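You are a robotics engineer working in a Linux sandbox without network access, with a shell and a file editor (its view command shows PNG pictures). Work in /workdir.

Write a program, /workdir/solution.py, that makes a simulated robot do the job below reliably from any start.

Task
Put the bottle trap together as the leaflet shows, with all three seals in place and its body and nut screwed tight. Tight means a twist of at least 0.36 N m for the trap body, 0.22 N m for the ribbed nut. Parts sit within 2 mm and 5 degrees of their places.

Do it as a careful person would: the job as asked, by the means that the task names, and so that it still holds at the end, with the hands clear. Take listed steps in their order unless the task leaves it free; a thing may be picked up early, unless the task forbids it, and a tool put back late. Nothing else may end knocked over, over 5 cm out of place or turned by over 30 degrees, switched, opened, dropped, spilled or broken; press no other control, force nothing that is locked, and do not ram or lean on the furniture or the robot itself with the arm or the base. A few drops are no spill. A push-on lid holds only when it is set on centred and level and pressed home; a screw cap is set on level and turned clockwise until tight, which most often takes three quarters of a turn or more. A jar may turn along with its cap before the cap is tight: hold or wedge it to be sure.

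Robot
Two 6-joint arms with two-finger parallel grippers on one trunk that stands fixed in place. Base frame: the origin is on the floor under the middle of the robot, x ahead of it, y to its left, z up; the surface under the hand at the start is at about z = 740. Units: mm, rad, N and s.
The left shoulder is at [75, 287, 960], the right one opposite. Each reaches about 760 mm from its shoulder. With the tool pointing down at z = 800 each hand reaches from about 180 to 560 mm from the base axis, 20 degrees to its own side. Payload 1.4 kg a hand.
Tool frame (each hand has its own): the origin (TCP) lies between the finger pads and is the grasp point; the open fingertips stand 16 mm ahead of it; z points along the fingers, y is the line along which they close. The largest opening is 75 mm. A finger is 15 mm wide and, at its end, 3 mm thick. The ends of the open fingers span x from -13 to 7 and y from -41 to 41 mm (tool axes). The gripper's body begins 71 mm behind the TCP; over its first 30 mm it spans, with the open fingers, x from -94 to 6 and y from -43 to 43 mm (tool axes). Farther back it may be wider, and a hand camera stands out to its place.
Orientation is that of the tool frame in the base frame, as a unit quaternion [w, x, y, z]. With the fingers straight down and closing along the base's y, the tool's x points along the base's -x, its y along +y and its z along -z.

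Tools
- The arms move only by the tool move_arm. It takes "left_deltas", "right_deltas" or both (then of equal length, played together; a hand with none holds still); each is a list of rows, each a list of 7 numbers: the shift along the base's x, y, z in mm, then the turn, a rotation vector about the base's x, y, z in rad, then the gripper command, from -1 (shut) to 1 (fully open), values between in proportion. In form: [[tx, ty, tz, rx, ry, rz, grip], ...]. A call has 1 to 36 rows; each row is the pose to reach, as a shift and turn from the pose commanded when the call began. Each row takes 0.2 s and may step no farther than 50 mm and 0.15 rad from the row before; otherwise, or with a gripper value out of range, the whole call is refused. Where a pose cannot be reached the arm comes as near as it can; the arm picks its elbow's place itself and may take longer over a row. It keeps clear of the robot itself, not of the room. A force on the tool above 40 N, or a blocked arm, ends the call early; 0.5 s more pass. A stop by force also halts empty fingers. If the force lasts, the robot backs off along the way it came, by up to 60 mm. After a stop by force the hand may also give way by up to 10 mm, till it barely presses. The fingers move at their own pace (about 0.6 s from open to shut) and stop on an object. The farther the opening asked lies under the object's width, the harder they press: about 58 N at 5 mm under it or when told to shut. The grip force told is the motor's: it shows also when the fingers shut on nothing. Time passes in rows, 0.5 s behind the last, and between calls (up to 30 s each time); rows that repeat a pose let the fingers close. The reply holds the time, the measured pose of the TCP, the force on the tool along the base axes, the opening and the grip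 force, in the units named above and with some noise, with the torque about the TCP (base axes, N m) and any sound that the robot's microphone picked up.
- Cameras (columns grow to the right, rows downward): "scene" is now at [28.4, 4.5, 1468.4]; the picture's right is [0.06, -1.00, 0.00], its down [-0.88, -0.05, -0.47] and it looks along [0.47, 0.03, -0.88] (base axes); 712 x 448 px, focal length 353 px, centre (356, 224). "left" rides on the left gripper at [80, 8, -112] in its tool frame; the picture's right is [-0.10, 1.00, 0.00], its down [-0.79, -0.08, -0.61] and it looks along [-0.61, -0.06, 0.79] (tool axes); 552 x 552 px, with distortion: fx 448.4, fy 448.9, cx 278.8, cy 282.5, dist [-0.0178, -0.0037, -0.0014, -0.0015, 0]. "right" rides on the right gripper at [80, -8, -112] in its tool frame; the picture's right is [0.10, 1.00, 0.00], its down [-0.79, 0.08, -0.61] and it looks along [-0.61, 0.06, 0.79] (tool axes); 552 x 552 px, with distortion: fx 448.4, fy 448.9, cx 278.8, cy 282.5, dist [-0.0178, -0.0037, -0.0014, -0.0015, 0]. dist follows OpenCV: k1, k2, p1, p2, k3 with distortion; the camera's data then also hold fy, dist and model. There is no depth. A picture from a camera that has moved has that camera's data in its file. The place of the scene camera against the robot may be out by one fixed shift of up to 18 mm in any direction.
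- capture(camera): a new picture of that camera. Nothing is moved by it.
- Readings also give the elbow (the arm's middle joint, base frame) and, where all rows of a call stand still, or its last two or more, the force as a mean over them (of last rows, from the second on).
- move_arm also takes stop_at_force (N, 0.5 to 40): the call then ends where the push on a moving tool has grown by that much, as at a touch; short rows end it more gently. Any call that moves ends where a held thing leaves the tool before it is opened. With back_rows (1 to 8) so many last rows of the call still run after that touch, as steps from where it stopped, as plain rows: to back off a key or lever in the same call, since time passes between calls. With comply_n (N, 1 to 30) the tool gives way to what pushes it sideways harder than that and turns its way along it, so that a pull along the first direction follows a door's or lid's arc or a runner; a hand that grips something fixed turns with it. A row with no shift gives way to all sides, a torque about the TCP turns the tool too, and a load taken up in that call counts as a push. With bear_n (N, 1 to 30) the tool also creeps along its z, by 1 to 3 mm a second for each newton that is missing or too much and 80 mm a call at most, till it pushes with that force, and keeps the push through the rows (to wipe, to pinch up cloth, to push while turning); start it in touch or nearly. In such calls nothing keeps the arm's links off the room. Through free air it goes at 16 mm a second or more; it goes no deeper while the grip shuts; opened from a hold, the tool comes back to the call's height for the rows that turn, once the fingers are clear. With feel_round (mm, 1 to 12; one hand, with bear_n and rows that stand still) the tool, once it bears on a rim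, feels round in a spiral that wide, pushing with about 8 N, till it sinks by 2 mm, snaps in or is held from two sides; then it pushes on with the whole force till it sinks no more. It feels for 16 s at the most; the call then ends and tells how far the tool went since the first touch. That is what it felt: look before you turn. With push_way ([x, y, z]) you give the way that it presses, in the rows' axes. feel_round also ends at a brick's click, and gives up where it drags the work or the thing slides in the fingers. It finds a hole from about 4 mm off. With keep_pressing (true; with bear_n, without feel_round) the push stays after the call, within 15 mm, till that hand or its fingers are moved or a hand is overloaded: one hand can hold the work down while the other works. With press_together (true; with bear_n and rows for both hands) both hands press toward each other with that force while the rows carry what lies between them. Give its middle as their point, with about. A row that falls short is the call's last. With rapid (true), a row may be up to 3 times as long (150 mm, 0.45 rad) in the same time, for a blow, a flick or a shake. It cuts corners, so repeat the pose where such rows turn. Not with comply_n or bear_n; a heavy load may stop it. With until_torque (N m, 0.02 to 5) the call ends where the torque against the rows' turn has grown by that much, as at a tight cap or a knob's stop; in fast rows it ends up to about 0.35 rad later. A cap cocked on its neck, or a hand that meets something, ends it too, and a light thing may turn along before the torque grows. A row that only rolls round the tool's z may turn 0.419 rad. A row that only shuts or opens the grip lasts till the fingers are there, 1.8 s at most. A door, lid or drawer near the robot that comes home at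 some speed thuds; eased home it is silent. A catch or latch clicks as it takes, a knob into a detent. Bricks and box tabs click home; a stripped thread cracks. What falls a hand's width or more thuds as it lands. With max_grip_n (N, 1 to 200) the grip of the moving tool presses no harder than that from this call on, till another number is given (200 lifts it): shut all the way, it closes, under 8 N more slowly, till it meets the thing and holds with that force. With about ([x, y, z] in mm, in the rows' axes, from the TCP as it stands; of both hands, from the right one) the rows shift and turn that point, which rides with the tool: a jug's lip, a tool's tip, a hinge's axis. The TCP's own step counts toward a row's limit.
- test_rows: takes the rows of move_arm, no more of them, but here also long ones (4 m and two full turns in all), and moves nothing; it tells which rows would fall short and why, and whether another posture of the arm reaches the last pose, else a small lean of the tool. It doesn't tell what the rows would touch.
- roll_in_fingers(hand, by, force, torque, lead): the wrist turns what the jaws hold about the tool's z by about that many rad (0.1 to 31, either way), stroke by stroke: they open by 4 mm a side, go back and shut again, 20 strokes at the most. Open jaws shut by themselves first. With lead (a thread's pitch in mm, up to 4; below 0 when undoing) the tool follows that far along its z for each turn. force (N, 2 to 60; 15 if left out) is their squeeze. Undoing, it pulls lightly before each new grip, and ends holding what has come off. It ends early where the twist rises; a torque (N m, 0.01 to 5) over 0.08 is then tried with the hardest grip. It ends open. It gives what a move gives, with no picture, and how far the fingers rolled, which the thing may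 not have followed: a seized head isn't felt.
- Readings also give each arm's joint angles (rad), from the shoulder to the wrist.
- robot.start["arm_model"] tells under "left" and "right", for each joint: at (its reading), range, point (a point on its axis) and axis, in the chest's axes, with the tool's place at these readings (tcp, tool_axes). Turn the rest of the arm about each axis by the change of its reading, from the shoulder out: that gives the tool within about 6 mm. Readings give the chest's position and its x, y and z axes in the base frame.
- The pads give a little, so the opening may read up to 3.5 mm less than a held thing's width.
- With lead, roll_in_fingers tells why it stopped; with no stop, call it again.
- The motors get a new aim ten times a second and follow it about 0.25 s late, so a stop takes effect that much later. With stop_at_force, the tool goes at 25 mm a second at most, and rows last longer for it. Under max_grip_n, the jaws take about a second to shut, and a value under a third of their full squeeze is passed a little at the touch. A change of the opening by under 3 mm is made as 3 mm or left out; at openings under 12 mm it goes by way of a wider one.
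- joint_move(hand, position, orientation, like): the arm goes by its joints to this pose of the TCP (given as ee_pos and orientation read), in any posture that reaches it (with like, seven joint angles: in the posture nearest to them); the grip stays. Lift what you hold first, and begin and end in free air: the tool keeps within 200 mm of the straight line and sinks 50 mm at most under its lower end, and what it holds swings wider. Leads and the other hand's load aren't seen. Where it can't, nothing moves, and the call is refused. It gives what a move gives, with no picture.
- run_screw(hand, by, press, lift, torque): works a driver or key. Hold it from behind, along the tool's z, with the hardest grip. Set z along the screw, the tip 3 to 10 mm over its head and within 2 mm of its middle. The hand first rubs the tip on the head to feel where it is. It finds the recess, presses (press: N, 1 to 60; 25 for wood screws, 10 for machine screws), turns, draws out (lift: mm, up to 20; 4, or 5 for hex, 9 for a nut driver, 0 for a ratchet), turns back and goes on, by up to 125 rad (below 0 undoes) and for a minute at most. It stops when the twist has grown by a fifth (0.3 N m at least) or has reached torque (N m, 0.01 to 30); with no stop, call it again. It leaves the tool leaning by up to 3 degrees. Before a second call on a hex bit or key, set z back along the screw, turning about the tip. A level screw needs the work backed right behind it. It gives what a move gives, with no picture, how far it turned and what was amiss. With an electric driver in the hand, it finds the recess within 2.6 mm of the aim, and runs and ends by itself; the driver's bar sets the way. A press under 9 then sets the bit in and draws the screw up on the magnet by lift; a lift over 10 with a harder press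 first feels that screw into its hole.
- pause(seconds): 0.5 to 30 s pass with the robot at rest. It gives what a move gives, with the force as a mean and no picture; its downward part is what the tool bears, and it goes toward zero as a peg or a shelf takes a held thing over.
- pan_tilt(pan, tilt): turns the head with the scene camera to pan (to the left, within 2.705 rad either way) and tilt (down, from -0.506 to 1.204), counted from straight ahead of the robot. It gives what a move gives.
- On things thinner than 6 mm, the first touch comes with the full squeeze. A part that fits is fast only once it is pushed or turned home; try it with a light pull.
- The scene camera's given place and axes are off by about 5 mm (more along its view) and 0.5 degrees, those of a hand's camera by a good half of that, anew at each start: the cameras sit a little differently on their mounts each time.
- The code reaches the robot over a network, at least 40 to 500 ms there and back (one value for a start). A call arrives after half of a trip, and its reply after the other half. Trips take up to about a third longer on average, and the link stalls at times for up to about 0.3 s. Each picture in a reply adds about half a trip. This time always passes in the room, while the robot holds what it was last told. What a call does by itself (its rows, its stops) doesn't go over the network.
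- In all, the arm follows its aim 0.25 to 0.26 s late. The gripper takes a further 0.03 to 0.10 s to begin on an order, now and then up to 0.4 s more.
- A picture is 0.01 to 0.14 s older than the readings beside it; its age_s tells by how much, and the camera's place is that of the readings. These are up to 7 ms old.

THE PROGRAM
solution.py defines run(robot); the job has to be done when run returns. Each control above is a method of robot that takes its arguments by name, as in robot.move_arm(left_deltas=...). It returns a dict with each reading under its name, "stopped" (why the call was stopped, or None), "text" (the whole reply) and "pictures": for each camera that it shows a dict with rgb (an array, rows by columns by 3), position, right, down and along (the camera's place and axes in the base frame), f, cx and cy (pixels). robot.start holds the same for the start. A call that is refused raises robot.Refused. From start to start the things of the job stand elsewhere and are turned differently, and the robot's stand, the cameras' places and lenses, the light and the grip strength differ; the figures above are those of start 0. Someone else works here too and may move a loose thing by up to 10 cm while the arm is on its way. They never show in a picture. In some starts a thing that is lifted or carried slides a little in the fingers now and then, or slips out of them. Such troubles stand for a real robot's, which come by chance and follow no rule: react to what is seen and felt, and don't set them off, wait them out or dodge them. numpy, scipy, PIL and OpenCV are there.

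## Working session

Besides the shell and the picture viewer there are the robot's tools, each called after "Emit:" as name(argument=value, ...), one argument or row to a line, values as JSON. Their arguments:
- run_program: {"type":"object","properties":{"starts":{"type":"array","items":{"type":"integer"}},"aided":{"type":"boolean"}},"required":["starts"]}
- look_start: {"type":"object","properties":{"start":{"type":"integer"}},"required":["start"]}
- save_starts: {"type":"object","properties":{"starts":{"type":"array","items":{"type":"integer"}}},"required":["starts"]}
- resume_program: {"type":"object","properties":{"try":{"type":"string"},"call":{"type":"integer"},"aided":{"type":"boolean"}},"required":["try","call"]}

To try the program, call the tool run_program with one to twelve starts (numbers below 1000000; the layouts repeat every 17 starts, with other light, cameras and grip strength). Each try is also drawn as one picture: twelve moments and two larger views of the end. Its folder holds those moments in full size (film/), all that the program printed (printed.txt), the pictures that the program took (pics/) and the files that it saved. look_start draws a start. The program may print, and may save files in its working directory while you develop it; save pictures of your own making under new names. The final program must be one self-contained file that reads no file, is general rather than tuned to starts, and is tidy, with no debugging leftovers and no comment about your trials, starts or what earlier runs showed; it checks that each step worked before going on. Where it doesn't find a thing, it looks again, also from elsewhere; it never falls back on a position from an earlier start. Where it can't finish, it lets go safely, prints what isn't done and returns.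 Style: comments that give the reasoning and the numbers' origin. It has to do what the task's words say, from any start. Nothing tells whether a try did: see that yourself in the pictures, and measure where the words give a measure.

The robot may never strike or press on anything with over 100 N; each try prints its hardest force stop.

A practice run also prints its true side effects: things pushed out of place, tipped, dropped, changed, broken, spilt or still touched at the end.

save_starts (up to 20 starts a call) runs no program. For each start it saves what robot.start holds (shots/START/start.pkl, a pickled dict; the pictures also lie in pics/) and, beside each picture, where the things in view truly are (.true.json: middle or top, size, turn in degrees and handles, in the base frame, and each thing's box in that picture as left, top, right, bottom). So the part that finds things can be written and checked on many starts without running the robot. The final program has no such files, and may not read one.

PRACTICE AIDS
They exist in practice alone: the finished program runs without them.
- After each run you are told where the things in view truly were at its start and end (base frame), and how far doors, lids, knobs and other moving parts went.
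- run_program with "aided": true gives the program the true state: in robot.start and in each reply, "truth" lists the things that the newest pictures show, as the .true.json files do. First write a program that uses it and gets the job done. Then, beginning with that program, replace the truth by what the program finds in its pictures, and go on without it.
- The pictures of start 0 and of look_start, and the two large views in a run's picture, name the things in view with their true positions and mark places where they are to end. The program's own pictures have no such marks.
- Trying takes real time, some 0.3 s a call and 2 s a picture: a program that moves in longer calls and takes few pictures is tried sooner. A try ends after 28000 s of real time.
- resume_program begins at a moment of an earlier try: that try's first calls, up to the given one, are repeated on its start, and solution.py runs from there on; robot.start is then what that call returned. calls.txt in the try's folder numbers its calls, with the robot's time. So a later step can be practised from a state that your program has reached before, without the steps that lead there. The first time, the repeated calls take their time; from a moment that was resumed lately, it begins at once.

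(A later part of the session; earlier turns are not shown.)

```bash
cd /workdir; for k in 54 56 50; do echo == $k; grep -E "TROUBLE|END" runs/033_start$k/log.txt | cut -c1-200; done; cat src/h_hands.py
```

```text
== 54
[260 474/788] TROUBLE Stuck('the cone is not where it was') False
[410 752/1315] TROUBLE Stuck('no hand can take the pipe to its place') False
[411 756/1320] TROUBLE Stuck('no hand can take the pipe to its place') False
[412 760/1331] TROUBLE Stuck('no hand can take the pipe to its place') False
[413 771/1339] TROUBLE Stuck('no hand can take the pipe to its place') False
[414 775/1351] TROUBLE Stuck('no hand can take the pipe to its place') False
[415 786/1359] TROUBLE Stuck('no hand can take the pipe to its place') False
== 56
[118 230/365] TROUBLE Stuck('the cup is not where it was') False
[180 361/601] TROUBLE Stuck('not found: cup') False
[216 433/688] TROUBLE Stuck('the cup is not where it was') False
[283 578/970] TROUBLE Stuck('not found: cup') False
[326 652/1077] TROUBLE Stuck('no hand can take the cup to its place') False
[327 659/1085] TROUBLE Stuck('no hand can take the cup to its place') False
[328 665/1093] TROUBLE Stuck('no hand can take the cup to its place') False
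== 50
[239 422/736] TROUBLE Stuck('no hand can take the nut to its place') False
[240 426/739] TROUBLE Stuck('no hand can take the nut to its place') False
[241 428/742] TROUBLE Stuck('no hand can take the nut to its place') False
[242 431/745] TROUBLE Stuck('no hand can take the nut to its place') False
[243 433/748] TROUBLE Stuck('no hand can take the nut to its place') False
[244 436/750] TROUBLE Stuck('no hand can take the nut to its place') False
[245 438/752] TROUBLE Stuck('no hand can take the nut to its place') False


# ---------------------------------------------------------------------------------------------------------------
# Picking up and setting down.

ROLLS = np.array([pose(rotation=R) for R in yaws(24)])
STANDOFF = pose(-50 * Z)  # from here the tool comes in along its fingers


class Grasp:
    """How the fingers take a part: they close across its axis, or on a ring's wall at that radius, with their
    lowest corner at height tip. It lists the tool's poses in the part's axes, by tilt and by roll."""

    def __init__(self, tip, width, force, wall=0.0, play=14.0):
        self.tip, self.width, self.force, self.opening = tip, width, force, min(75.0, width + play)
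        self.wall, self.span = wall, (self.width, self.opening)
        kinds = [(side, k * 15 * DEG) for side in sorted({wall, -wall}) for k in range(-11, 13)]
        self.tilts = np.array(kinds)[:, 1:]
        # The pads' ends are 14 mm squares, 9 mm ahead of the TCP.
        self.poses = np.array([ROLLS @ pose((0, side, tip + 7 * (abs(np.sin(tilt)) + abs(np.cos(tilt)))),
                                            turn(Y * tilt) @ DOWN) @ pose(-9 * Z) for side, tilt in kinds])
        self.plumb, self.level = self.poses[11, 0], self.poses[17]  # tilted by 0 and by 90 degrees


# The first grasp is the one to fit the part with; the long parts have others for laying them elsewhere.
GRASPS = {
    "cup": [Grasp(5.0, 60.0, 20)],
    "seal": [Grasp(-3.0, 3.4, 20, wall=28.35)],
    "body": [Grasp(28.0, 44.4, 50, play=20)],
    "tube": [Grasp(41.0, 37.4, 30, play=20), Grasp(-15.0, 31.7, 30, play=20), Grasp(-38.0, 31.7, 30, play=20)],
    "cone": [Grasp(0.0, 5.5, 20, wall=19.25)],
    "nut": [Grasp(-4.0, 52.6, 30)],
    "pipe": [Grasp(28.0, 48.0, 30, play=18), Grasp(-10.0, 31.8, 30, play=20)],
    "washer": [Grasp(-2.5, 6.6, 20, wall=17.1, play=12)],
}
Plan = collections.namedtuple("Plan", "worth ease hand grasp tool")


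def coaxial(T, target):
    """Pose T brought to the target's place and axis, with the least turn."""
    return pose(target[:3, 3], swing(T[:3, 2], target[:3, 2]) @ T[:3, :3])


class Handler(Finder):
    def ease(self, hand, poses, opening, but=()):
        """How well the arm can stand at these poses: 1 with all the room and leeway wished, under 0 not at all.
        The farther a spot of the arm is from the fingertips, the less surely its place is known."""
        q = hand.solve(poses)
        ease = np.minimum(hand.kin.leeway(q) / 0.25, 1)
        able = ease > 0
        if able.any():
            centres, radii = hand.balls(q[able], opening)
            far = np.linalg.norm(centres - (poses[able] @ [0, 0, 14, 1])[:, None, :3], axis=-1) - opening / 2
            wished = 3 + 0.15 * np.clip(far, 0, 200)
            ease[able] = np.minimum(ease[able], ((self.distance(centres, but) - radii) / wished).min(axis=-1) - 0.25)
        return ease

    def access(self, hand, poses, span, rise, but, wanted=True):
        """The ease of the wanted poses with the fingers at either end of their span, of coming to them along the
        fingers and of rising straight up from them."""
        ease, (shut, wide) = np.where(wanted, np.ones(poses.shape[:-2]), -1.0), span
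        for stage, opening in ((raised(poses, 3), wide), (poses @ STANDOFF, wide), (raised(poses, rise), wide),
                               (raised(poses, 3), shut)):
            able = ease > 0
            if able.any():
                ease[able] = np.minimum(ease[able], self.ease(hand, stage[able], opening, but))
        return ease

    def unhindered(self, part, grasp):
        """Which of a grasp's poses touch the part, and what is built on it, with nothing but the pads."""
        free = np.ones(grasp.poses.shape[:2], bool)
        for opening in grasp.span:
            balls = gripper_balls(opening)
            balls = balls[balls[:, 2] < 0]
            for member in self.family(part):
                poses = inv(member.pose()) @ part.pose() @ grasp.poses[free]
                centres = balls[:, :3] @ poses[:, :3, :3].swapaxes(1, 2) + poses[:, None, :3, 3]
                free[free] = (member.shape.distance(centres) - balls[:, 3]).min(axis=1) > -0.6
        return free

    def any_roll(self, part, T):
        """Whether the part's turn about its axis does not matter at pose T: a lying body needs its outlet sideways."""
        return T[2, 2] > 0.5 or self.parts["body"] not in self.family(part)

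    def plans(self, part, sources, targets, rise=25, grasps=1):
        """The best Plan to take the part from each source pose to each target, with so many of its grasps."""
        family, found = self.family(part), []
        for hand, grasp in itertools.product(self.hands, GRASPS[part.name][:grasps]):
            free = self.unhindered(part, grasp)
            takes = [self.access(hand, T @ grasp.poses, grasp.span, 25, family, free) for T in sources]
            useful = np.max(takes, axis=(0, 2))[:, None] > 0
            leaves = [self.access(hand, T @ grasp.poses, grasp.span, rise, family, useful) for T in targets]
            leaves = [leave.max(axis=1, keepdims=True) if self.any_roll(part, T) else leave
                      for leave, T in zip(leaves, targets)]
            found.append([])
            for source, take in zip(sources, takes):
                # Between equals: straight on the part's axis, which holds it best, and far from the joints' ends.
                liking = 0.1 * np.clip(hand.kin.leeway(hand.solve(source @ grasp.poses)), 0, 1) - 0.25 * np.abs(grasp.tilts)
                for leave in leaves:
                    ease = np.minimum(take, leave)
                    worth = np.where(ease > 0, ease + 0.05 * (take + leave) + liking * np.minimum(2 * ease, 1), -1)
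                    k = np.unravel_index(worth.argmax(), worth.shape)
                    found[-1].append(Plan(worth[k], ease[k], hand, grasp, grasp.poses[k]))
        return [max(rivals, key=lambda plan: plan.worth) for rivals in zip(*found)]

    def room(self, part, points):
        """From points to the other parts that lie about, seen from above."""
        others = [other for other in self.parts.values()
                  if other.root() is not part.root() and other.root().parent is GROUND]
        return np.linalg.norm(points[:, None, :2] - self.skin(others, GROUND)[:, :2], axis=2).min(axis=1, initial=200)

    def spots(self, part, radius, count):
        """Some places on the bare board for a thing of this radius, the roomiest first."""
        local = grid(*(BOARD.HALF - radius - 15), 10)
        points = moved(self.board.pose(), local[BOARD.fittings_distance(local) > radius + 12])
        room = self.room(part, points) - radius
        # Both arms work best about 300 mm ahead of their shoulders.
        liking = np.minimum(room, 70) - 0.1 * np.hypot(points[:, 0] - 370, np.abs(points[:, 1]) - 200)
        chosen = []
        for k in np.argsort(-liking):
            if room[k] > 12 and len(chosen) < count and all(np.linalg.norm(points[k] - points[j]) > 45 for j in chosen):
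                chosen.append(k)
        return points[chosen]

    def resting(self, part, spot, attitude=np.eye(3)):
        return pose(spot - (self.skin(self.family(part), part) @ attitude[2]).min() * Z, attitude)

    def stops(self, part, standing, lying=0):
        """Poses in which the part could be left on the board, at so many places standing and so many lying."""
        stops = [self.resting(part, spot) for spot in self.spots(part, 32, standing)]
        if part.shape.half > 20:  # long enough to lie still on its side
            now = part.pose()[:3, :3]
            flat = swing(now[:, 2], now[:, 2] * [1, 1, 0] + 0.01 * X) @ now
            radius = np.linalg.norm(self.skin(self.family(part), part), axis=1).max()
            stops += [self.resting(part, spot, R @ flat) for spot in self.spots(part, radius, lying) for R in yaws(8)]
        if not stops:
            raise Stuck("no room on the board for the " + part.name)
        return np.array(stops)

    def settle(self, hand, T, tolerance, back=Z):
        """Go to pose T. Every move ends about 0.5 mm off by chance, so hop back and in till one ends near enough."""
        self.glide(hand, T)
        for _ in range(4):
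            miss = ((hand.pose() - T) @ [0, 0, 10, 1])[:3]
            if np.linalg.norm(miss - 0.5 * (miss @ back) * back) < tolerance:
                return
            self.glide(hand, pose(6 * back) @ T, T, speed=40)

    def holder(self, part):
        return next((hand for hand in self.hands if hand.load and hand.load.root() is part.root()), None)

    def lose(self, part):
        """The part is not where it should be; unless a hand has it, it will have to be found."""
        if not self.holder(part):
            root = part.root()
            root.hang(GROUND, 0)
            root.found, root.standing, root.lost_at = False, False, part.pose()[:3, 3]
        return Stuck("the %s is not where it was" % part.name)

    def close_in(self, hand, part, grasp, tool, then=()):
        """Bring the open fingers round the part, to this pose of the tool in its axes."""
        hand.grip = grasp.opening / 37.5 - 1
        planned, T = part.pose(), part.pose() @ tool
        if not self.travel(hand, [hand.solve(T @ STANDOFF)], [T, *then], first=not self.holder(part)):
            raise Stuck("no way to the " + part.name)
        for standoff, tolerance in ((22, 2.5), (0, 0.8 if grasp.width < 10 else 1.5)):
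            self.jolt(part, 1.5, 2)
            seen = self.look(hand.name, part)
            self.log("close in", part.name, seen[part])
            if not any(seen[member] for member in self.family(part)):
                raise self.lose(part)
            # Pictures hardly tell a part's turn about its own axis, so the tool does not follow that.
            self.settle(hand, coaxial(planned, part.pose()) @ tool @ pose(-standoff * Z), tolerance, -T[:3, 2])

    def clasp(self, hand, part, grasp, force):
        """Shut the fingers and check by their opening that they have the part; the pads give by up to 3.5 mm."""
        self.fingers(hand, 0, max_grip_n=force)
        self.log("clasp", part.name, hand.opening, self.reply[hand.name + "_finger_force"])
        width = hand.opening
        if not max(grasp.width - 3.5, 0.6) < width < grasp.width + 3.5:
            self.fingers(hand, grasp.opening)
            self.glide(hand, hand.pose() @ STANDOFF)
            self.jolt(part, 4, 5)
            raise Stuck("the fingers missed the " + part.name) if width > 0.6 else self.lose(part)
        hand.load, hand.width = part, width

    def unclasp(self, hand, opening):
        self.relax(hand)
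        hand.load = None
        self.fingers(hand, opening)

    def pass_to(self, part, parent):
        """From now on the part moves with this hand or stays on the ground; the change shifts it a little."""
        part.root().hang(parent, 0)
        part.root().standing = False
        self.jolt(part, 1.5, 2.5)

    def pick(self, part, plan):
        hand = plan.hand
        self.close_in(hand, part, plan.grasp, plan.tool)
        self.clasp(hand, part, plan.grasp, plan.grasp.force)
        self.pass_to(part, hand)
        self.glide(hand, raised(hand.pose(), 25))
        seen = self.look(hand.name, part)
        self.log("held", part.name, seen[part], gap(inv(plan.tool), inv(hand.pose()) @ part.pose()) / SS)
        return hand

    def aimed(self, hand, target):
        """The tool's pose that puts what it holds on the target's place and axis."""
        return coaxial(hand.load.pose(), target) @ inv(hand.load.pose()) @ hand.pose()

    def roll_ease(self, hand, target, rise):
        """The tool's poses that put what it holds at the target, all round its axis, and their ease."""
        poses = target @ ROLLS[:None if self.any_roll(hand.load, target) else 1] @ inv(hand.load.pose()) @ hand.pose()
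        return poses, self.access(hand, poses, (hand.width, hand.width + 18), rise, self.family(hand.load))

    def carry(self, hand, target, rise):
        """Bring what the hand holds to this height over the target pose. Returns the tool's pose at the target."""
        poses, ease = self.roll_ease(hand, target, rise)
        order = np.argsort(-ease - 0.1 * hand.kin.leeway(hand.solve(poses)))[:np.minimum(np.sum(ease > 0), 3)]
        self.log("carry", hand.load.name, ease.max())
        for T in poses[order]:
            if self.travel(hand, [hand.solve(raised(T, rise))], [T, T @ STANDOFF]):
                return T
        raise Stuck("no way to take the %s to its place" % hand.load.name)

    def release(self, hand):
        part = hand.load
        self.unclasp(hand, hand.width + 16)
        self.pass_to(part, GROUND)
        self.glide(hand, hand.pose() @ STANDOFF)

    def set_down(self, hand, target):
        """Put what the hand holds on the board. Aimed 1.5 mm too low, the soft arm leans on it with about 1 N."""
        part = hand.load
        self.carry(hand, target, 25)
        self.jolt(part, 1.5, 2.5)
        self.look(hand.name, part)
        self.glide(hand, raised(self.aimed(hand, target), 4))
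        self.glide(hand, raised(self.aimed(hand, target), -1.5), speed=30, free=False)
        self.release(hand)
        seen = self.look(hand.name, part)
        self.log("set down", part.name, seen[part], gap(target, part.pose()) / SS)
        if not any(seen[member] for member in self.family(part)):
            raise self.lose(part)

    def relay(self, part, target, rise):
        """The best place to put the part on its way: the Plan to get it there, the pose, and the ease of both legs."""
        stops = self.stops(part, 6, 4)
        legs = zip(self.plans(part, [part.pose()], stops, grasps=None), self.plans(part, stops, [target], rise), stops)
        first, second, stop = max(legs, key=lambda leg: min(leg[0].worth, leg[1].worth) + 0.2 * leg[1].worth)
        return first, stop, min(first.ease, second.ease)

    def fetch(self, part, target, rise):
        """Pick the part up so that it can be put at the target; if no hand can do that, by way of another place."""
        plan, = self.plans(part, [part.pose()], [target], rise)
        if plan.ease < 0.3:
            first, stop, ease = self.relay(part, target, rise)
            self.log("relay", part.name, plan.ease, ease, first.hand.name, stop[:3, 3], stop[:3, 2])
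            if ease > (plan.ease + 0.1 if plan.ease > 0 else 0):
                self.set_down(self.pick(part, first), stop)
                plan, = self.plans(part, [part.pose()], [target], rise)
        self.log("plan", part.name, plan.ease, plan.hand.name, "tilt", angle_between(plan.tool[:3, 2], -Z) / DEG)
        if plan.ease <= 0:
            raise Stuck("no hand can take the %s to its place" % part.name)
        return self.pick(part, plan)
```

```bash
cd /workdir; cat src/f_rig.py; cat dev/lg.sh; cat dev/rp.py | head -50; cat dev/redo.py
```

```text
# ---------------------------------------------------------------------------------------------------------------
# Moving and looking.

def paced(q, poses, shift, angle):
    """Rows along a fine path of joint angles, with steps up to shift (mm) and angle (rad), easing in and out."""
    steps = np.array([gap(a, b) for a, b in zip(poses[:-1], poses[1:])])
    way = np.r_[0, np.cumsum(np.maximum(np.linalg.norm(steps[:, :3], axis=1) / shift,
                                        np.linalg.norm(steps[:, 3:], axis=1) / angle) + 1e-6)]
    count, speeds = 1, np.zeros(1)
    while speeds.sum() < way[-1]:
        k = np.arange(count)  # no step under 2 mm: the arm does not answer to very small ones
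        speeds, count = np.clip(np.minimum((k + 1) / 2.5, (count - k - 0.5) / 3), min(1, 2.2 / shift), 1), count + 1
    marks = np.cumsum(speeds) / speeds.sum() * way[-1]
    return np.stack([np.interp(marks, way, column) for column in q.T], axis=1)


def admissible(hand, rows):
    """Rows of joint aims kept within the joints' ranges, with steps split that are over the 50 mm or 0.15 rad allowed."""
    rows = np.vstack([hand.aim, np.clip(rows, *(hand.kin.range + [0.01, -0.01]).T)])
    poses = hand.kin.forward(rows)[0]
    counts = [int(max(np.linalg.norm(d[:3]) / 47, np.linalg.norm(d[3:]) / 0.143)) + 1 for d in map(gap, poses, poses[1:])]
    return np.vstack([np.linspace(a, b, count + 1)[1:] for a, b, count in zip(rows, rows[1:], counts)])


class Rig:
    """The robot with what it knows of itself and of the room."""
    PLATE = (-300, -410, 0), (170, 410, 895)  # the plate that carries the arms, and the trunk below it
    POLE = (-20, -50, 0), (90, 50, 1500)      # the head's mast
    WALL = 505.0, 380.0                       # how far to the right of the board's middle, and of the robot's, it is free

    def __init__(self, robot):
        self.robot, self.world = robot, Filter()
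        self.hands = [Hand(self.world, name, robot.start) for name in ("left", "right")]
        self.eyes = {hand.name: hand.eye for hand in self.hands}
        self.eyes["scene"] = Frame(self.world, GROUND, np.eye(4), np.zeros((6, 6)))
        self.board, self.leaflet = Thing(self.world, "board", BOARD), Thing(self.world, "leaflet", LEAFLET)
        self.parts = {name: Thing(self.world, name, shape) for name, shape in PARTS.items()}

    def other(self, hand):
        return self.hands[hand is self.hands[0]]

    def family(self, part):
        """The part and all that is built together with it."""
        return [other for other in self.parts.values() if other.root() is part.root()]

    def skin(self, parts, frame):
        return np.vstack([np.zeros((0, 3))] + [moved(inv(frame.pose()) @ part.pose(), part.shape.skin) for part in parts])

    def cargo(self, hand):
        """Points on what the hand carries, in tool axes."""
        return self.skin([part for part in self.parts.values() if part.root().parent is hand], hand)

    # -- Room

    def distance(self, points, but=()):
        """From points to the furniture, the robot's stand and the things that lie about."""
        near = [points[..., 2] - TABLE, box_distance(points, *self.PLATE), box_distance(points, *self.POLE)]
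        if self.board.known:
            near.append(np.maximum(self.WALL[0] - moved(inv(self.board.pose()), points)[..., 0],
                                   self.WALL[1] + points[..., 1]))
        # A part that is missing may be standing anywhere.
        near += [points[..., 2] - BOARD_TOP - np.ptp(self.skin(self.family(part), part)[:, 2])
                 for part in self.parts.values() if not part.known and part not in but]
        near = np.min(near, axis=0)
        for thing in [self.board, self.leaflet, *self.parts.values()]:
            if thing.known and thing not in but and thing.root().parent is GROUND:
                local = moved(inv(thing.pose()), points)
                # Only points that can come nearer than 40 mm matter.
                close = (local[..., 2] < 55 if thing is self.board else local[..., 1] > -90 if thing is self.leaflet
                         else np.sum(local ** 2, axis=-1) < (thing.shape.reach + 90) ** 2)
                near[close] = np.minimum(near[close], thing.shape.distance(local[close]))
        return near

    def clearance(self, hand, q, opening=None, cargo=np.zeros((0, 3)), but=()):
        centres, radii = hand.balls(q, hand.opening if opening is None else opening, cargo)
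        return (self.distance(centres, but) - radii).min(axis=-1)

    def gaps_to_other(self, hand, centres, radii, stance=None):
        """From balls of one arm to the other arm, as it stands or at these joint angles."""
        other = self.other(hand)
        theirs, large = other.balls(other.q if stance is None else stance, other.opening, self.cargo(other))
        squares = np.sum(centres ** 2, axis=-1)[..., None] + np.sum(theirs ** 2, axis=-1) - 2 * centres @ theirs.T
        return (np.sqrt(np.maximum(squares, 0)) - large).min(axis=-1) - radii

    def apart(self, hand, q, stance=None):
        return self.gaps_to_other(hand, *hand.balls(q, hand.opening, self.cargo(hand)), stance).min(axis=-1)

    # -- Moving

    def take_reply(self, reply):
        for hand in self.hands:
            hand.read(reply)
        self.reply = reply

    def drive(self, aims, **options):
        """Send rows of joint aims ({hand: rows}) as tool poses. Returns why it stopped early, if it did."""
        aims = {hand: admissible(hand, rows) for hand, rows in aims.items()}
        count = max(len(rows) for rows in aims.values())
        aims = {hand: np.vstack([rows] + [rows[-1]] * (count - len(rows))) for hand, rows in aims.items()}
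        for part in np.array_split(np.arange(count), -(-count // 36)):
            deltas = {}
            for hand, rows in aims.items():
                start, spin, deltas[hand.name + "_deltas"] = hand.kin.forward(hand.aim)[0], np.zeros(3), []
                for T in hand.kin.forward(rows[part])[0]:
                    short = Rotation.from_matrix(T[:3, :3] @ start[:3, :3].T).as_rotvec()
                    spin = min(short, short - 2 * np.pi * unit(short), key=lambda v: np.linalg.norm(v - spin))
                    deltas[hand.name + "_deltas"].append(np.r_[T[:3, 3] - start[:3, 3], spin, hand.grip].tolist())
            self.take_reply(self.robot.move_arm(**deltas, **options))
            stopped = self.reply["stopped"]
            for hand in self.hands:  # after a stop, both arms are commanded to where they are
                hand.aim = hand.q if stopped else aims[hand][part[-1]] if hand in aims else hand.aim
            if any(hand.load and not hand.holds() for hand in self.hands) or "left the tool" in (stopped or ""):
                raise Stuck("a part slipped out of the fingers")
            if stopped:
                return stopped

    def follow(self, paths, shift=42.0, angle=0.135, free=True):
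        """Move along fine paths of joint angles ({hand: path}). Each joint's aim leads it by what friction holds
        it back. Where a move through free air ends off its goal, as under a load, that is booked to the last aim, from
        which the next move is reckoned: little of a small miss, which is mostly chance, and most of a large one."""
        aims = {}
        for hand, path in paths.items():
            rows, aims[hand] = paced(path, hand.kin.forward(path)[0], shift, angle), []
            for step, row in zip(np.diff(np.vstack([hand.q, rows]), axis=0), rows):
                hand.way = np.clip(hand.way + step / (0.15 * DEG), -1, 1)
                aims[hand].append(row + hand.way * hand.FRICTION)
        stopped = self.drive(aims)
        if stopped:
            raise Stuck(stopped)
        for hand, path in paths.items():
            miss = np.linalg.norm((hand.poses(path[-1]) - hand.pose())[:3, 3])
            if free and miss < 25:  # more than that is an obstacle
                hand.aim = hand.aim + np.clip(miss / 6, 0.3, 0.8) * (0.6 if shift > 20 else 1) * (hand.q - path[-1])

    def line(self, hand, *goals):
        """Joint angles along straight lines through these true tool poses."""
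        ends = [hand.pose(), *goals]
        path = hand.solve(np.array([between(a, b, share) for a, b in zip(ends[:-1], ends[1:])
                                    for share in np.linspace(0, 1, 12)]))
        if hand.kin.leeway(path, 0.3).min() < -0.06:
            raise Stuck("a straight move leaves the reach of the arm")
        return path

    def glide(self, hand, *goals, speed=60.0, free=True):
        self.follow({hand: self.line(hand, *goals)}, speed * 0.2, min(0.13, speed * 0.002), free)

    def route(self, hand, goal):
        """A smooth path to these joint angles that keeps clear of everything, or None. It is a Bezier curve in
        joint space; its inner points are the ends raised, and then scattered more and more."""
        cargo, random = self.cargo(hand), np.random.default_rng(0)
        t = np.linspace(0, 1, 41)[:, None]
        weights = np.hstack([(1 - t) ** 3, 3 * t * (1 - t) ** 2, 3 * t * t * (1 - t), t ** 3])
        ends = np.array([hand.q, goal])
        ups = np.array([np.linalg.lstsq(hand.kin.jacobian(q) * np.r_[1, 1, 1, 50, 50, 50][:, None], np.r_[Z, 0, 0, 0],
                                        rcond=None)[0] for q in ends])
        for scatter in (0, 0.15, 0.3, 0.5, 0.7):
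            heights = np.array([(a, b) for a in (0, 60, 130, 220) for b in (0, 60, 130, 220)])
            inner = ends + np.diff(ends, axis=0) * [[1], [-1]] * (heights[..., None] == 0) / 3 + heights[..., None] * ups
            inner = np.repeat(inner, 3 if scatter else 1, axis=0)
            inner = inner + scatter * random.standard_normal(inner.shape)
            paths = weights @ np.concatenate([np.tile(hand.q, (len(inner), 1, 1)), inner,
                                              np.tile(goal, (len(inner), 1, 1))], axis=1)
            paths = paths[hand.kin.leeway(paths).min(axis=1) >= min(0.02, hand.kin.leeway(ends).min() - 0.005)]
            for path in paths[np.argsort(np.linalg.norm(np.diff(paths, axis=1), axis=2).sum(axis=1))]:
                # 25 mm to spare on the way, for the arm cuts corners; near its ends no less than it has there.
                centres, radii = hand.balls(path, max(hand.opening, 37.5 * (hand.grip + 1)), cargo)
                have = np.minimum(self.distance(centres) - radii, self.gaps_to_other(hand, centres, radii) - 15)
                need = np.min([np.minimum(have[k], 12) - 1 + 0.12 * np.linalg.norm(centres - centres[k], axis=-1)
                               for k in (0, -1)], axis=0)
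                if (have >= np.minimum(need, 25)).all():
                    return path

    def travel(self, hand, goals, then=(), first=True):
        """Go to the first of these joint angles to which there is a way, and tell whether there was one. If this arm
        comes first, the other gives way where it would hinder that or the poses to follow."""
        for goal in goals:
            needs = np.array([goal, *(hand.solve(T) for T in then)])
            path = self.route(hand, goal) if not first or self.apart(hand, needs).min() > 40 else None
            if path is None and first and self.park(self.other(hand)):
                path = self.route(hand, goal)
            if path is not None:
                self.follow({hand: path})
                return True
        return self.park(hand) and self.travel(hand, goals, then, first)  # from its own side more ways are open

    def park(self, *hands):
        """Move arms out to their own sides, where they hide nothing from the head. Tells whether any moved."""
        goals = {hand: hand.solve(pose([250, 30 + hand.side * 330, 990], DOWN)) for hand in hands}
        paths = {hand: self.route(hand, goal) for hand, goal in goals.items() if np.abs(goal - hand.q).max() > 0.1}
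        paths = {hand: path for hand, path in paths.items() if path is not None}
        if paths:
            self.follow(paths)
        return bool(paths)

    def relax(self, hand):
        """Aim the joints where they are, so that the arm does not spring when it is let go."""
        hand.way = np.zeros(6)
        self.drive({hand: np.array([hand.q] * 2)})

    def fingers(self, hand, opening, **options):
        hand.grip = float(np.clip(opening / 37.5 - 1, -1, 1))
        return self.drive({hand: hand.aim[None]}, **options)

    # -- Looking

    def picture(self, camera):
        """A new picture, with the arms masked out."""
        data = self.robot.capture(camera=camera)["pictures"][camera]
        if camera == "scene":  # the task gives its place as off by up to 18 + 5 mm and half a degree
            self.eyes[camera].reset(GROUND, camera_pose(data), spread_of(10, 0.5))
        picture = Picture(data)
        picture.camera, picture.eye = camera, self.eyes[camera]
        self.mask(picture)
        return picture

    def mask(self, picture):
        view = inv(picture.eye.pose())
        for hand in self.hands:
            gripper, links = hand.hulls()
            for points in gripper + ([] if hand.name == picture.camera else links):
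                picture.cover(moved(view, points), 4)

    def blockers(self, view, but):
        return [(part.shape, view @ part.pose()) for part in self.parts.values() if part.known and part is not but]

    def jolt(self, part, shift, degrees):
        """The part may have moved by about this much, with all that is built together with it."""
        root = part.root()
        if root.standing:
            root.doubt(spread_of((shift, shift, 0), (0, 0, 2 * degrees)))
        else:
            lever = adjoint(inv(root.pose()) @ part.pose())
            root.doubt(lever @ spread_of(shift, degrees) @ lever.T)

    def fit(self, picture, thing):
        """The thing's best fit near its expected place, and the error that even a perfect one has."""
        prior, spread = self.world.expect(thing, picture.eye)
        # The outlines are good to 0.2 mm; on a part that is half a degree, and half a percent of its distance.
        floor = spread_of(0.2, 0.1 if thing is self.board else 0.5)
        if thing is not self.board:
            floor[:3, :3] += np.outer(*[0.005 * inv(prior)[:3, 3]] * 2)
        return match(picture, thing.shape, prior, spread + floor, self.blockers(inv(picture.eye.pose()), thing)), floor

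    def measure(self, picture, thing, least=0.35, seek=False):
        """Fit a thing to the picture and take that in. Returns its quality, or None if it is not in view. With seek,
        a poor fit is tried again as if the thing had been pushed."""
        if not thing.known:
            return None
        fit, floor = self.fit(picture, thing)
        if fit.count < 20 or fit.share < 0.15:
            return None
        if seek and fit.quality < 0.5:
            before = self.world.cov.copy()
            self.jolt(thing, 5, 8)
            wide = self.fit(picture, thing)[0]
            if wide.share > 0.3 and wide.quality > max(0.42, fit.quality + 0.12):
                self.log("wide", thing.name, fit.quality, wide.quality, gap(fit.pose, wide.pose) / SS)
                fit = wide
            else:
                self.world.cov = before
        if fit.quality > 0.4:  # a thing in full view never fits worse than that
            thing.misses = 0
        elif fit.quality < 0.3 and fit.share > 0.6:
            thing.misses += 1
        if fit.quality < least or fit.surprise > 25:
            return 0.0
        self.world.observe(thing, picture.eye, fit.pose, fit.info, fit.pull, floor)
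        return fit.quality

    def look(self, camera, *things):
        """Take a picture and measure the board, these things, and the others that are in view."""
        picture = self.picture(camera)
        self.measure(picture, self.board)
        seen = {thing: self.measure(picture, thing, seek=True) for thing in things}
        return {part: seen[part] if part in seen else self.measure(picture, part, 0.5) for part in self.parts.values()}

    def calibrate_mounts(self):
        """The fingers in the first pictures tell where each camera sits on its hand."""
        for hand in self.hands:
            prior, spread = self.world.expect(hand, hand.eye)
            fit = match(Picture(self.robot.start["pictures"][hand.name]), Fingers(hand.opening), prior, spread)
            if fit.quality > 0.5:
                self.world.observe(hand, hand.eye, fit.pose, fit.info, fit.pull, spread_of(0.3, 0.2))


#!/bin/bash
# lg.sh run from to
awk -v a=${2:-0} -v b=${3:-9999} '{ if (match($0,/^\[[0-9]+/)) n=substr($0,2,RLENGTH-1)+0; if (n>=a && n<=b) print }' /workdir/runs/$1/log.txt | grep -v "CHECKPOINT" | cut -c1-${4:-250}
# offline: replay the replies of a run
import glob,pickle,sys,time
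for _f in sorted(glob.glob(__import__('os').environ.get('SRC','/workdir/src')+'/*.py'))+['/workdir/dev/devlib.py']: exec(compile(open(_f).read(),_f,'exec'))
def LOG(*a): print(*[round(float(x),2) if isinstance(x,(float,np.floating)) else x for x in a])
def replies(p):
    f=open('/workdir/runs/%s/replies.pkl'%p,'rb'); L=[]
    while True:
        try: L.append(pickle.load(f))
        except EOFError: return L
class Replay:
    class Refused(Exception): pass
    def __init__(s,run): s.L=replies(run); s.start=s.L[0][2]; s.k=0
    def __getattr__(s,name):
        def call(**kw):
            s.k+=1
            assert s.L[s.k][0]==name,(s.k,name,s.L[s.k][0])
            return s.L[s.k][2]
        return call
def sheet(ims,n,name):
    ims=list(ims)
    while len(ims)%n: ims.append(ims[0]*0)
    cv2.imwrite('/workdir/pics/'+name,np.vstack([np.hstack(ims[i:i+n]) for i in range(0,len(ims),n)])[:,:,::-1].astype(np.uint8))
Rig.look=_look
def offline(folder,call,cls=None):
    class R: start={}; Refused=Exception
    cwd=os.getcwd(); os.chdir('/tmp')
    rig=restore(cls or Fitter,R,folder,call); os.chdir(cwd); return rig
# replay a run offline with the code that ran it, up to a call; gives `rig`
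exec(open('/workdir/dev/rp.py').read())
class Halt(BaseException): pass
def redo(run,cp,upto,cls=None):
    rig=offline(run,cp,cls); L=replies(run); off=int(open(f'/workdir/runs/{run}/off').read()) if os.path.exists(f'/workdir/runs/{run}/off') else 0
    class R:
        n=cp; t=0; t0=time.time(); truth={}; Refused=Exception
        def __getattr__(s,name):
            def call(**kw):
                if s.n>=upto: raise Halt()
                s.n+=1; assert L[s.n-off][0]==name,(s.n,name,L[s.n-off][0]); return L[s.n-off][2]
            return call
    rig.robot=R()
    try:
        while True: rig.advance()
    except Halt: pass
    return rig
```

```bash
cd /workdir; dev/lg.sh 033_start56 70 135 260; echo; cat dev/ov.py; cat dev/tr.py
```

```text
[73 133/215] looks [('cup', [0.63, 0.63]), ('seal', [0.56, 0.75])]
[73 133/215] seat seal 0.75 [ 0.6 -0.3 -0.9] [-0.3 -1.2]
[73 133/215] TRUTH cup [444, -48, 777] t0 @73; seal [444, -48, 794] t0 @73; tube [473, 304, 757] t88 @73; cone [366, -146, 763] t0 @73; pipe [322, -50, 791] t0 @73; washer [370, -235, 761] t0 @73; body [480, 129, 777] t93 @73; nut [510, -272, 759] t0 @73;
[73 133/216] plan body 0.82 left tilt 45.0
[76 143/223] close in body 0.54
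[78 145/226] close in body 0.52
[80 149/230] clasp body 43.7 46.4
[82 151/234] held body 0.57 [ 0.2 -0.  -0.1  0.3 -0.2 -0.6]
[82 151/234] carry body 1.0
[86 159/250] looks [('cup', [0.72, 0.73]), ('body', [0.56, 0.52])]
[86 159/250] end body 4.72 0.53
[86 159/250] align body [ 1.9  2.  88.3] [2.2 4.2] [-0.4 -3. ]
[93 168/264] looks [('cup', [0.7, 0.79]), ('body', [0.6, 0.58])]
[93 168/264] end body 0.24 0.39
[93 168/264] align body [-0.2  0.1 74.2] [0.1 0.2] [-0.5 -0.2]
[94 172/267] lower body 64.3 [ 0.2 -0.2 64.8] [-0.3 -0.2  2.3]
[99 176/275] looks [('cup', [0.73, 0.76]), ('body', [0.6, 0.56])]
[99 176/275] seat body 0.6 [ 0.6 -0.  -0.1] [-0.1 -0.1]
[99 176/275] TRUTH cup [442, -48, 777] t0 @99; seal [442, -47, 794] t0 @99; tube [473, 304, 757] t88 @99; cone [366, -146, 763] t0 @99; pipe [323, -51, 791] t0 @99; washer [370, -236, 761] t0 @99; body [455, -53, 842] t0 @99; nut [510, -272, 759] t0 @99;
[102 187/284] close in body 0.57
[104 190/287] close in body 0.54
[106 193/291] clasp body 43.7 57.3
[112 210/328] lifted body 42 0.62 0.68
[112 210/328] TRUTH cup [442, -48, 791] t1 @112; seal [442, -48, 808] t1 @112; tube [473, 304, 757] t88 @112; cone [366, -146, 763] t0 @112; pipe [323, -51, 791] t0 @112; washer [370, -236, 761] t0 @112; body [439, -35, 856] t1 @112; nut [510, -272, 759] t0 @1
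[112 210/328] TRUTH cup [442, -48, 791] t1 @112; seal [442, -48, 808] t1 @112; tube [473, 304, 757] t88 @112; cone [366, -146, 763] t0 @112; pipe [323, -51, 791] t0 @112; washer [370, -236, 761] t0 @112; body [439, -35, 856] t1 @112; nut [510, -272, 759] t0 @1
[112 210/328] carry body 0.78
[117 227/363] looks [('cup', [0.0, None]), ('body', [0.59, 0.45])]
[118 230/365] TROUBLE Stuck('the cup is not where it was') False
[118 230/365] TRUTH cup [443, -50, 801] t1 @118; seal [442, -49, 818] t1 @118; tube [473, 304, 757] t88 @118; cone [366, -146, 763] t0 @118; pipe [323, -51, 791] t0 @118; washer [370, -236, 761] t0 @118; body [455, -57, 866] t1 @118; nut [510, -272, 759] t0 @1
[122 240/383] snapshot [49.6 -9.2 15. ] 370 43 left
[124 242/388] snapshot [ 13.5 112.   15. ] 370 16 left
[126 247/397] snapshot [  7.1 -88.   15. ] 370 2 left
[128 252/407] snapshot [133.5 108.1  15. ] 370 0 left
[130 257/416] snapshot [-279.8 -120.1   15. ] 370 199 left
[132 261/423] snapshot [ -79.8 -120.1   15. ] 370 163 left
[134 265/431] snapshot [ 200.2 -120.    15. ] 370 121 left

import sys,cv2,numpy as np
# ov.py run n1 n2 ... [crop] : sheet of overlays
run=sys.argv[1]; ims=[]
for a in sys.argv[2:]:
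    n,*c=a.split(':'); im=cv2.imread(f'/workdir/runs/{run}/o{int(n):03d}.jpg')
    if c:
        x,y,w=map(int,c[0].split(',')); im=im[y:y+w,x:x+w]
    im=cv2.resize(im,(500,500),interpolation=cv2.INTER_AREA); cv2.putText(im,n,(5,20),0,.7,(0,255,255),2); ims.append(im)
while len(ims)%3 and len(ims)>3: ims.append(ims[0]*0)
cv2.imwrite('/workdir/pics/a.png',np.vstack([np.hstack(ims[i:i+3]) for i in range(0,len(ims),3)]))
exec(open('/workdir/dev/rp.py').read())
# tr.py run from to names
run=sys.argv[1]; a,b=int(sys.argv[2]),int(sys.argv[3]); L=replies(run); off=int(open(f'/workdir/runs/{run}/off').read()) if os.path.exists(f'/workdir/runs/{run}/off') else 0
for n in range(a,b+1):
    name,kw,r=L[n-off]; T={NAMES[t['name']]:t for t in r.get('truth',[]) if t['name'] in NAMES}
    s=' '.join('%s %s t%s y%s;'%(k,T[k]['centre'],T[k]['tilt'],T[k]['yaw']) for k in sys.argv[4:] if k in T)
    h=[k[:-7] for k in kw if k.endswith('_deltas')]
    print(n,name,kw.get('camera',''),*['%s %d %s F%s w%s'%(x,len(kw[x+'_deltas']),r[x+'_ee_pos'],r[x+'_ft_force'],r[x+'_grip_width']) for x in h],s)
```

```bash
cd /workdir; cat src/g_find.py
```

```text
# ---------------------------------------------------------------------------------------------------------------
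# Finding things whose places are not known.

def yaws(count):
    return [turn(Z * 2 * np.pi * k / count) for k in range(count)]


def level_spread(T, across, height, tilt, yaw):
    """A spread given in level axes at T's origin, as one in T's own axes."""
    R = np.kron(np.eye(2), T[:3, :3].T)
    return R @ spread_of((across, across, height), (tilt, tilt, yaw)) @ R.T


def sweep(picture, view, shape, start, offsets):
    """Slide a shape's edges from pose start over these level offsets. Returns the best score and its pose."""
    outline = Outline(picture, shape, view @ start, rough=True)
    few = slice(None, None, len(outline.pixels) // 70 + 1)
    if len(outline.pixels) < 12:
        return 0.0, start
    pixels = outline.pixels[few] + np.moveaxis(outline.flow[few, :, :3] @ (offsets @ start[:3, :3]).T, 2, 0)
    scores = balanced(picture.support(pixels, outline.inward[few], outline.paints[few]), outline.lengthwise[few])
    return float(scores.max()), pose(offsets[scores.argmax()]) @ start


def alike(A, B):
    return np.linalg.norm((A - B)[:3, 3]) < 15 and A[:3, 2] @ B[:3, 2] > 0.9


def grid(half_x, half_y, step):
    xs, ys = (np.arange(-(half // step), half // step + 1) * step for half in (half_x, half_y))
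    return np.array([(x, y, 0.0) for x in xs for y in ys])


TILE = grid(45, 45, 5)


def attitudes(part, fallen):
    """The ways in which a part may be laid out, and with fallen also those in which a fall may leave it."""
    quarter, half = turn(X * np.pi / 2), turn(X * np.pi)
    standing = [np.eye(3)] + [R @ turn(X * 18 * DEG) for R in yaws(6)]  # also with one side on the board's edge
    lying = [R @ quarter for R in yaws(24)]
    propped = [R @ turn(Z * roll * DEG) for R in lying for roll in (-10, 190)]  # on the outlet, to either side
    usual, rare = {"body": (propped, yaws(18)),
                   "tube": (standing[:1] + lying, []), "pipe": (standing[:1] + lying, [half]),
                   "cup": (standing, lying + [half]), "nut": (standing, [half])}.get(part.name, (standing, []))
    return usual + rare * fallen


class Guess:
    """A pose at which a part may be, with how well and how much of it fitted in each picture; near ones count more."""

    def __init__(self, part, T):
        self.part, self.pose, self.spread, self.fits = part, T, level_spread(T, 4, 6, 5, 5), [(0.0, 0.0, 0.01)]

    def score(self):
        likeness, share, weight = np.array(self.fits).T
        return float(np.average(likeness, weights=weight) * min(1, share.max() / 0.75))

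    def sure(self):
        """Beyond what the leaflet's drawings and edges can feign, which takes more for a single picture."""
        return self.score() > (0.7 if len(self.fits) > 2 else 0.8)


class Finder(Rig):
    RAY = unit(np.array([0, -0.27, 1]))  # in a hand's picture, the direction that its fingers leave freest
    SIGHTS = np.array([pose(rotation=around @ turn(Y * (180 - slant) * DEG) @ roll)
                       for around in yaws(18) for slant in (12, 25, 38, 50, 62, 74) for roll in yaws(12)])

    def viewpoints(self, hand, target, distances, wish, stances=()):
        """A few sets of joint angles from which the hand's camera sees the target, from near and from about one of
        the directions wished. They keep clear of the other arm in these stances."""
        found, missing = [], [part for part in self.parts.values() if not part.known]
        for distance in distances:
            cameras = pose(target) @ self.SIGHTS @ pose(-distance * Z, swing(self.RAY, Z))
            q = hand.solve(cameras @ inv(hand.eye.local))
            leeway = hand.kin.leeway(q)
            q, eyes, leeway = q[leeway > 0.03], cameras[leeway > 0.03, :3, 3], leeway[leeway > 0.03]
            room = self.clearance(hand, q, cargo=self.cargo(hand))
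            sight = target + np.linspace(55 / distance, 0.6, 8)[:, None, None] * (eyes - target)
            clear = self.distance(sight, missing)
            for stance in stances:
                room = np.minimum(room, self.apart(hand, q, stance) - 10)
                clear = np.minimum(clear, self.gaps_to_other(hand, sight, 0, stance))
            score = ((unit(eyes - target) @ unit(np.atleast_2d(wish)).T).max(axis=1) - distance / 300
                     + np.minimum(leeway, 0.2) + np.minimum(room, 40) / 200 + np.minimum(clear.min(axis=0), 25) / 50
                     - 0.04 * np.linalg.norm(q - hand.q, axis=1))
            found += zip(score[room > 20], q[room > 20])
        return [q for _, q in sorted(found, key=lambda option: -option[0])[:20:5]]

    def overview(self, pan=0.0):
        """A picture from the head, with the arms out of the way."""
        self.park(*self.hands)
        self.take_reply(self.robot.pan_tilt(pan=pan, tilt=1.1))
        return self.picture("scene")

    def adopt(self, picture, thing, starts, spread):
        """Take the best fit from these poses, with a loose prior, as the thing's place."""
        fits = []
        for T in starts:
            thing.reset(GROUND, T, spread)
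            fits.append((self.fit(picture, thing)[0], T))
        fit, T = max(fits, key=lambda found: found[0].quality)
        self.log("adopt", thing.name, [round(f.quality, 2) for f, _ in fits])
        if fit.quality > 0.4:
            thing.reset(GROUND, T, spread)
            self.world.observe(thing, picture.eye, fit.pose, fit.info, fit.pull, spread_of(1, 0.3))
            thing.found = True

    def find_board(self, picture):
        """The board is the large brown patch. The rails tell which way round it lies."""
        camera = picture.eye.pose()
        tint = np.log((picture.rgb[..., 0] + 8) / (picture.rgb[..., 2] + 8))
        brown = cv2.morphologyEx(np.uint8(tint - np.median(tint) > 0.3), cv2.MORPH_OPEN, np.ones((3, 3)))
        v, u = np.nonzero(brown)
        rays = np.c_[(np.c_[u, v] - picture.centre) / picture.f, np.ones(len(u))] @ camera[:3, :3].T
        points = camera[:3, 3] + rays * (BOARD_TOP - camera[2, 3]) / rays[:, 2:]
        labels = cv2.connectedComponents(brown)[1][v, u]
        near = np.hypot(points[:, 0] - 400, points[:, 1]) < 350  # where both arms can work
        if near.sum() > 1000:
            patch = np.float32(points[labels == np.bincount(labels[near]).argmax(), :2])
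            middle, (width, height), degrees = cv2.minAreaRect(patch)
            starts = [pose((*middle, BOARD_TOP), turn(Z * (degrees + 90 * (width < height) + flip) * DEG))
                      for flip in (0, 180)]
            self.adopt(picture, self.board, starts, spread_of((14, 14, 0.1), (0.03, 0.03, 1.5)))

    def find_leaflet(self, picture):
        """It stands behind the board, about facing it."""
        view = inv(picture.eye.pose())
        tries = [sweep(picture, view, LEAFLET, self.board.pose() @ pose((x, y, TABLE - BOARD_TOP), turn(Z * yaw * DEG)),
                       grid(30, 30, 5)) for x in range(-120, 121, 60) for y in (190, 250, 310) for yaw in range(-18, 19, 2)]
        best = max(tries, key=lambda found: found[0])[1]
        self.adopt(picture, self.leaflet, [best], spread_of((8, 8, 0.5), (0.5, 0.1, 1.5)))

    def begin(self):
        """Find the board and the leaflet from the head."""
        self.calibrate_mounts()
        for pan in (0.0, 0.3, -0.3):
            picture = self.overview(pan)
            if not self.board.known:
                self.find_board(picture)
            if self.board.known and not self.leaflet.known:
                self.find_leaflet(picture)
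            if self.leaflet.known:
                return
        raise Stuck("the board and its leaflet were not found")

    def snapshot(self, target, distance, wish):
        """A picture of a place from an empty hand, with its view in the board's axes; None if none can get there."""
        for hand in sorted(self.hands, key=lambda hand: -hand.side * target[1]):
            if not hand.load and self.travel(hand, self.viewpoints(hand, target, (distance, distance + 50), wish)):
                picture = self.picture(hand.name)
                self.measure(picture, self.board, 0.3)
                picture.view = inv(picture.eye.pose()) @ self.board.pose()
                return picture

    def sightings(self, picture, part, turns, tiles):
        """The few poses at which the part's edges best fit a picture, sought tile by tile."""
        view, skin = picture.view @ inv(self.board.pose()), self.skin(self.family(part), part)
        corners = picture.project(moved(view, tiles[:, None] + grid(30, 30, 30) + 15 * Z))
        found = [sweep(picture.coarse(), view, part.shape, pose(tile - (skin @ R[2]).min() * Z, R), TILE)
                 for tile in tiles[picture.shows(corners).any(axis=1)] for R in turns]
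        chosen, most = [], 3 + len(turns) // 20  # the more ways it can lie, the more chance fits there are
        for score, T in sorted(found, key=lambda hit: -hit[0]):
            if len(chosen) < most and score > 0.12 and not any(alike(T, other) for other in chosen) and self.vacant(part, T):
                chosen.append(T)
        # The two ends of a lying part look much the same from afar.
        return chosen + [T @ pose(rotation=turn(X * np.pi)) for T in chosen[:1] if abs(T[2, 2]) < 0.5]

    def vacant(self, part, T):
        """Whether the part could be at this pose, for all that is known to be there; depth is good to some 10 mm."""
        skin = moved(T, part.shape.skin)
        return (min(skin[:, 2].min() - TABLE, LEAFLET.distance(moved(inv(self.leaflet.pose()), skin)).min()) > -12
                and self.distance(T[None, :3, 3], self.parts.values())[0] > -3
                and not any(other.known and np.linalg.norm((other.pose() - T)[:3, 3]) < 30
                            for other in self.parts.values()))

    def test(self, guess, picture, fresh):
        """Fit a guess to one more picture."""
        view = picture.view @ inv(self.board.pose())
        shape, T, blockers = guess.part.shape, view @ guess.pose, self.blockers(view, guess.part)
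        spread = guess.spread + spread_of(1.0, 1.0)
        fit = match(picture, shape, T, spread, blockers) if fresh else Fit(picture, shape, T, T, spread, blockers, (8, 4))
        if fit.share > 0.3:
            guess.fits.append((fit.likeness, fit.share, fit.share * (300 / np.linalg.norm(T[:3, 3])) ** 2))
            if fit.quality > 0.35:
                guess.pose, guess.spread = inv(view) @ fit.pose, np.linalg.inv(np.linalg.inv(guess.spread) + fit.info)

    def put_on_map(self, part, T):
        """The part was seen at pose T. One that stands level does so on the table or the board, a seal also on rails."""
        root, spread = part.root(), level_spread(T, 3, 4, 4, 4)
        foot = T[2, 3] + (self.skin(self.family(part), part) @ T[2, :3]).min()
        floors = [TABLE, BOARD_TOP] + [BOARD_TOP + 9] * (part.shape.paint != "plain")
        floor = min(floors, key=lambda height: abs(height - foot))
        if T[2, 2] > np.cos(6 * DEG) and abs(floor - foot) < 4:
            T = pose(T[:3, 3] + (floor - foot) * Z, swing(T[:3, 2], Z) @ T[:3, :3])
            spread = level_spread(T, 3, 2, 1.5, 3)
        offset = inv(root.pose()) @ part.pose()
        root.reset(self.board, inv(self.board.pose()) @ T @ inv(offset), adjoint(offset) @ spread @ adjoint(offset).T)
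        root.hang(GROUND, 0)
        root.found = True
        for member in self.family(part):
            member.misses = 0

    def survey(self, parts, cells, wish, fallen):
        """Look at these places until the parts are found. A true fit scores 0.45 to 0.9 and a chance one mostly under
        0.4, so the best fit of all is inspected from near by and then taken, which rules out its rivals there."""
        pictures, guesses, inspected = [], [], []
        tiles = grid(540, 360, 90)
        tiles[box_distance(tiles[:, :2], -BOARD.HALF, BOARD.HALF) > 0, 2] = TABLE - BOARD_TOP
        tiles, cells = moved(self.board.pose(), tiles), cells[self.distance(cells, self.parts.values()) > 5]
        tiles = tiles[np.abs(tiles[:, None] - cells)[..., :2].max(axis=2).min(axis=1) < 45]
        while not all(part.known for part in parts):
            guesses = [guess for guess in guesses if not guess.part.known and self.vacant(guess.part, guess.pose)]
            best = max(guesses, key=Guess.score, default=None)
            if best and best.score() > (0.47 if len(cells) else 0.35):
                target, distance = best.pose[:3, 3], 260
                if best.sure() or any(np.linalg.norm(target - place) < 30 for place in inspected):
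                    self.log("found", best.part.name, best.score(), (inv(self.board.pose()) @ best.pose)[:3, 3], best.pose[:3, 2] * 10, [(round(g.score(), 2), g.part.name) for g in guesses[:4] if g is not best])
                    self.put_on_map(best.part, best.pose)
                    continue
                # From the side, where its length shows, and from another way than before.
                side = unit(np.cross(Z, best.pose[:3, 2] + 0.2 * Y))
                way = Z + 0.7 * side * np.sign(side @ ([370, 0, 0] - target))
                inspected.append(target)
            elif len(cells):
                crowd = np.sum(np.linalg.norm(cells[:, None] - cells, axis=2) < 110, axis=1)
                target, distance, way = cells[crowd.argmax()], 370, wish
            else:
                return
            cells = cells[np.linalg.norm(cells - target, axis=1) > 45]
            picture = self.snapshot(target, distance, way)
            self.log("snapshot", moved(inv(self.board.pose()), target), distance, len(cells), picture and picture.camera)
            if picture:
                around = moved(picture.view @ inv(self.board.pose()), cells[:, None] + grid(25, 25, 25))
                cells = cells[picture.shows(picture.project(around)).mean(axis=1) < 0.85]
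                guesses = self.revise(guesses, [picture] + pictures, parts, fallen, tiles)
                pictures = [picture] + pictures[:5]

    def revise(self, guesses, pictures, parts, fallen, tiles):
        """The best guesses, once the first of these pictures has been taken into account."""
        new = [Guess(part, T) for part in parts if not part.known
               for T in self.sightings(pictures[0], part, attitudes(part, fallen), tiles)]
        for guess in guesses + new:
            self.test(guess, pictures[0], True)
        for guess in new:
            for picture in pictures[1:]:
                if guess.score() > 0.3:
                    self.test(guess, picture, False)
        pictures[0].maps, pictures[0].small = {}, None
        kept = []
        for guess in sorted(guesses + new, key=Guess.score, reverse=True):
            if guess.score() > 0.3 and self.vacant(guess.part, guess.pose) and not any(
                    guess.part is old.part and alike(guess.pose, old.pose) for old in kept):
                kept.append(guess)
        return kept[:12]

    def find(self, parts, near=None):
        """Find parts round the place where they were lost, else on all the board and beside it, from two sides."""
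        whole = moved(self.board.pose(), grid(360, 200, 40) + 15 * Z)
        if near is not None:
            self.survey(parts, np.r_[near[:2], BOARD_TOP + 15] + grid(120, 120, 40), Z - 0.3 * X, True)
        self.survey(parts, whole, Z - 0.3 * X, near is not None)
        self.survey(parts, whole, Z + 0.3 * X, True)
        if not all(part.known for part in parts):
            raise Stuck("not found: " + ", ".join(part.name for part in parts if not part.known))
```

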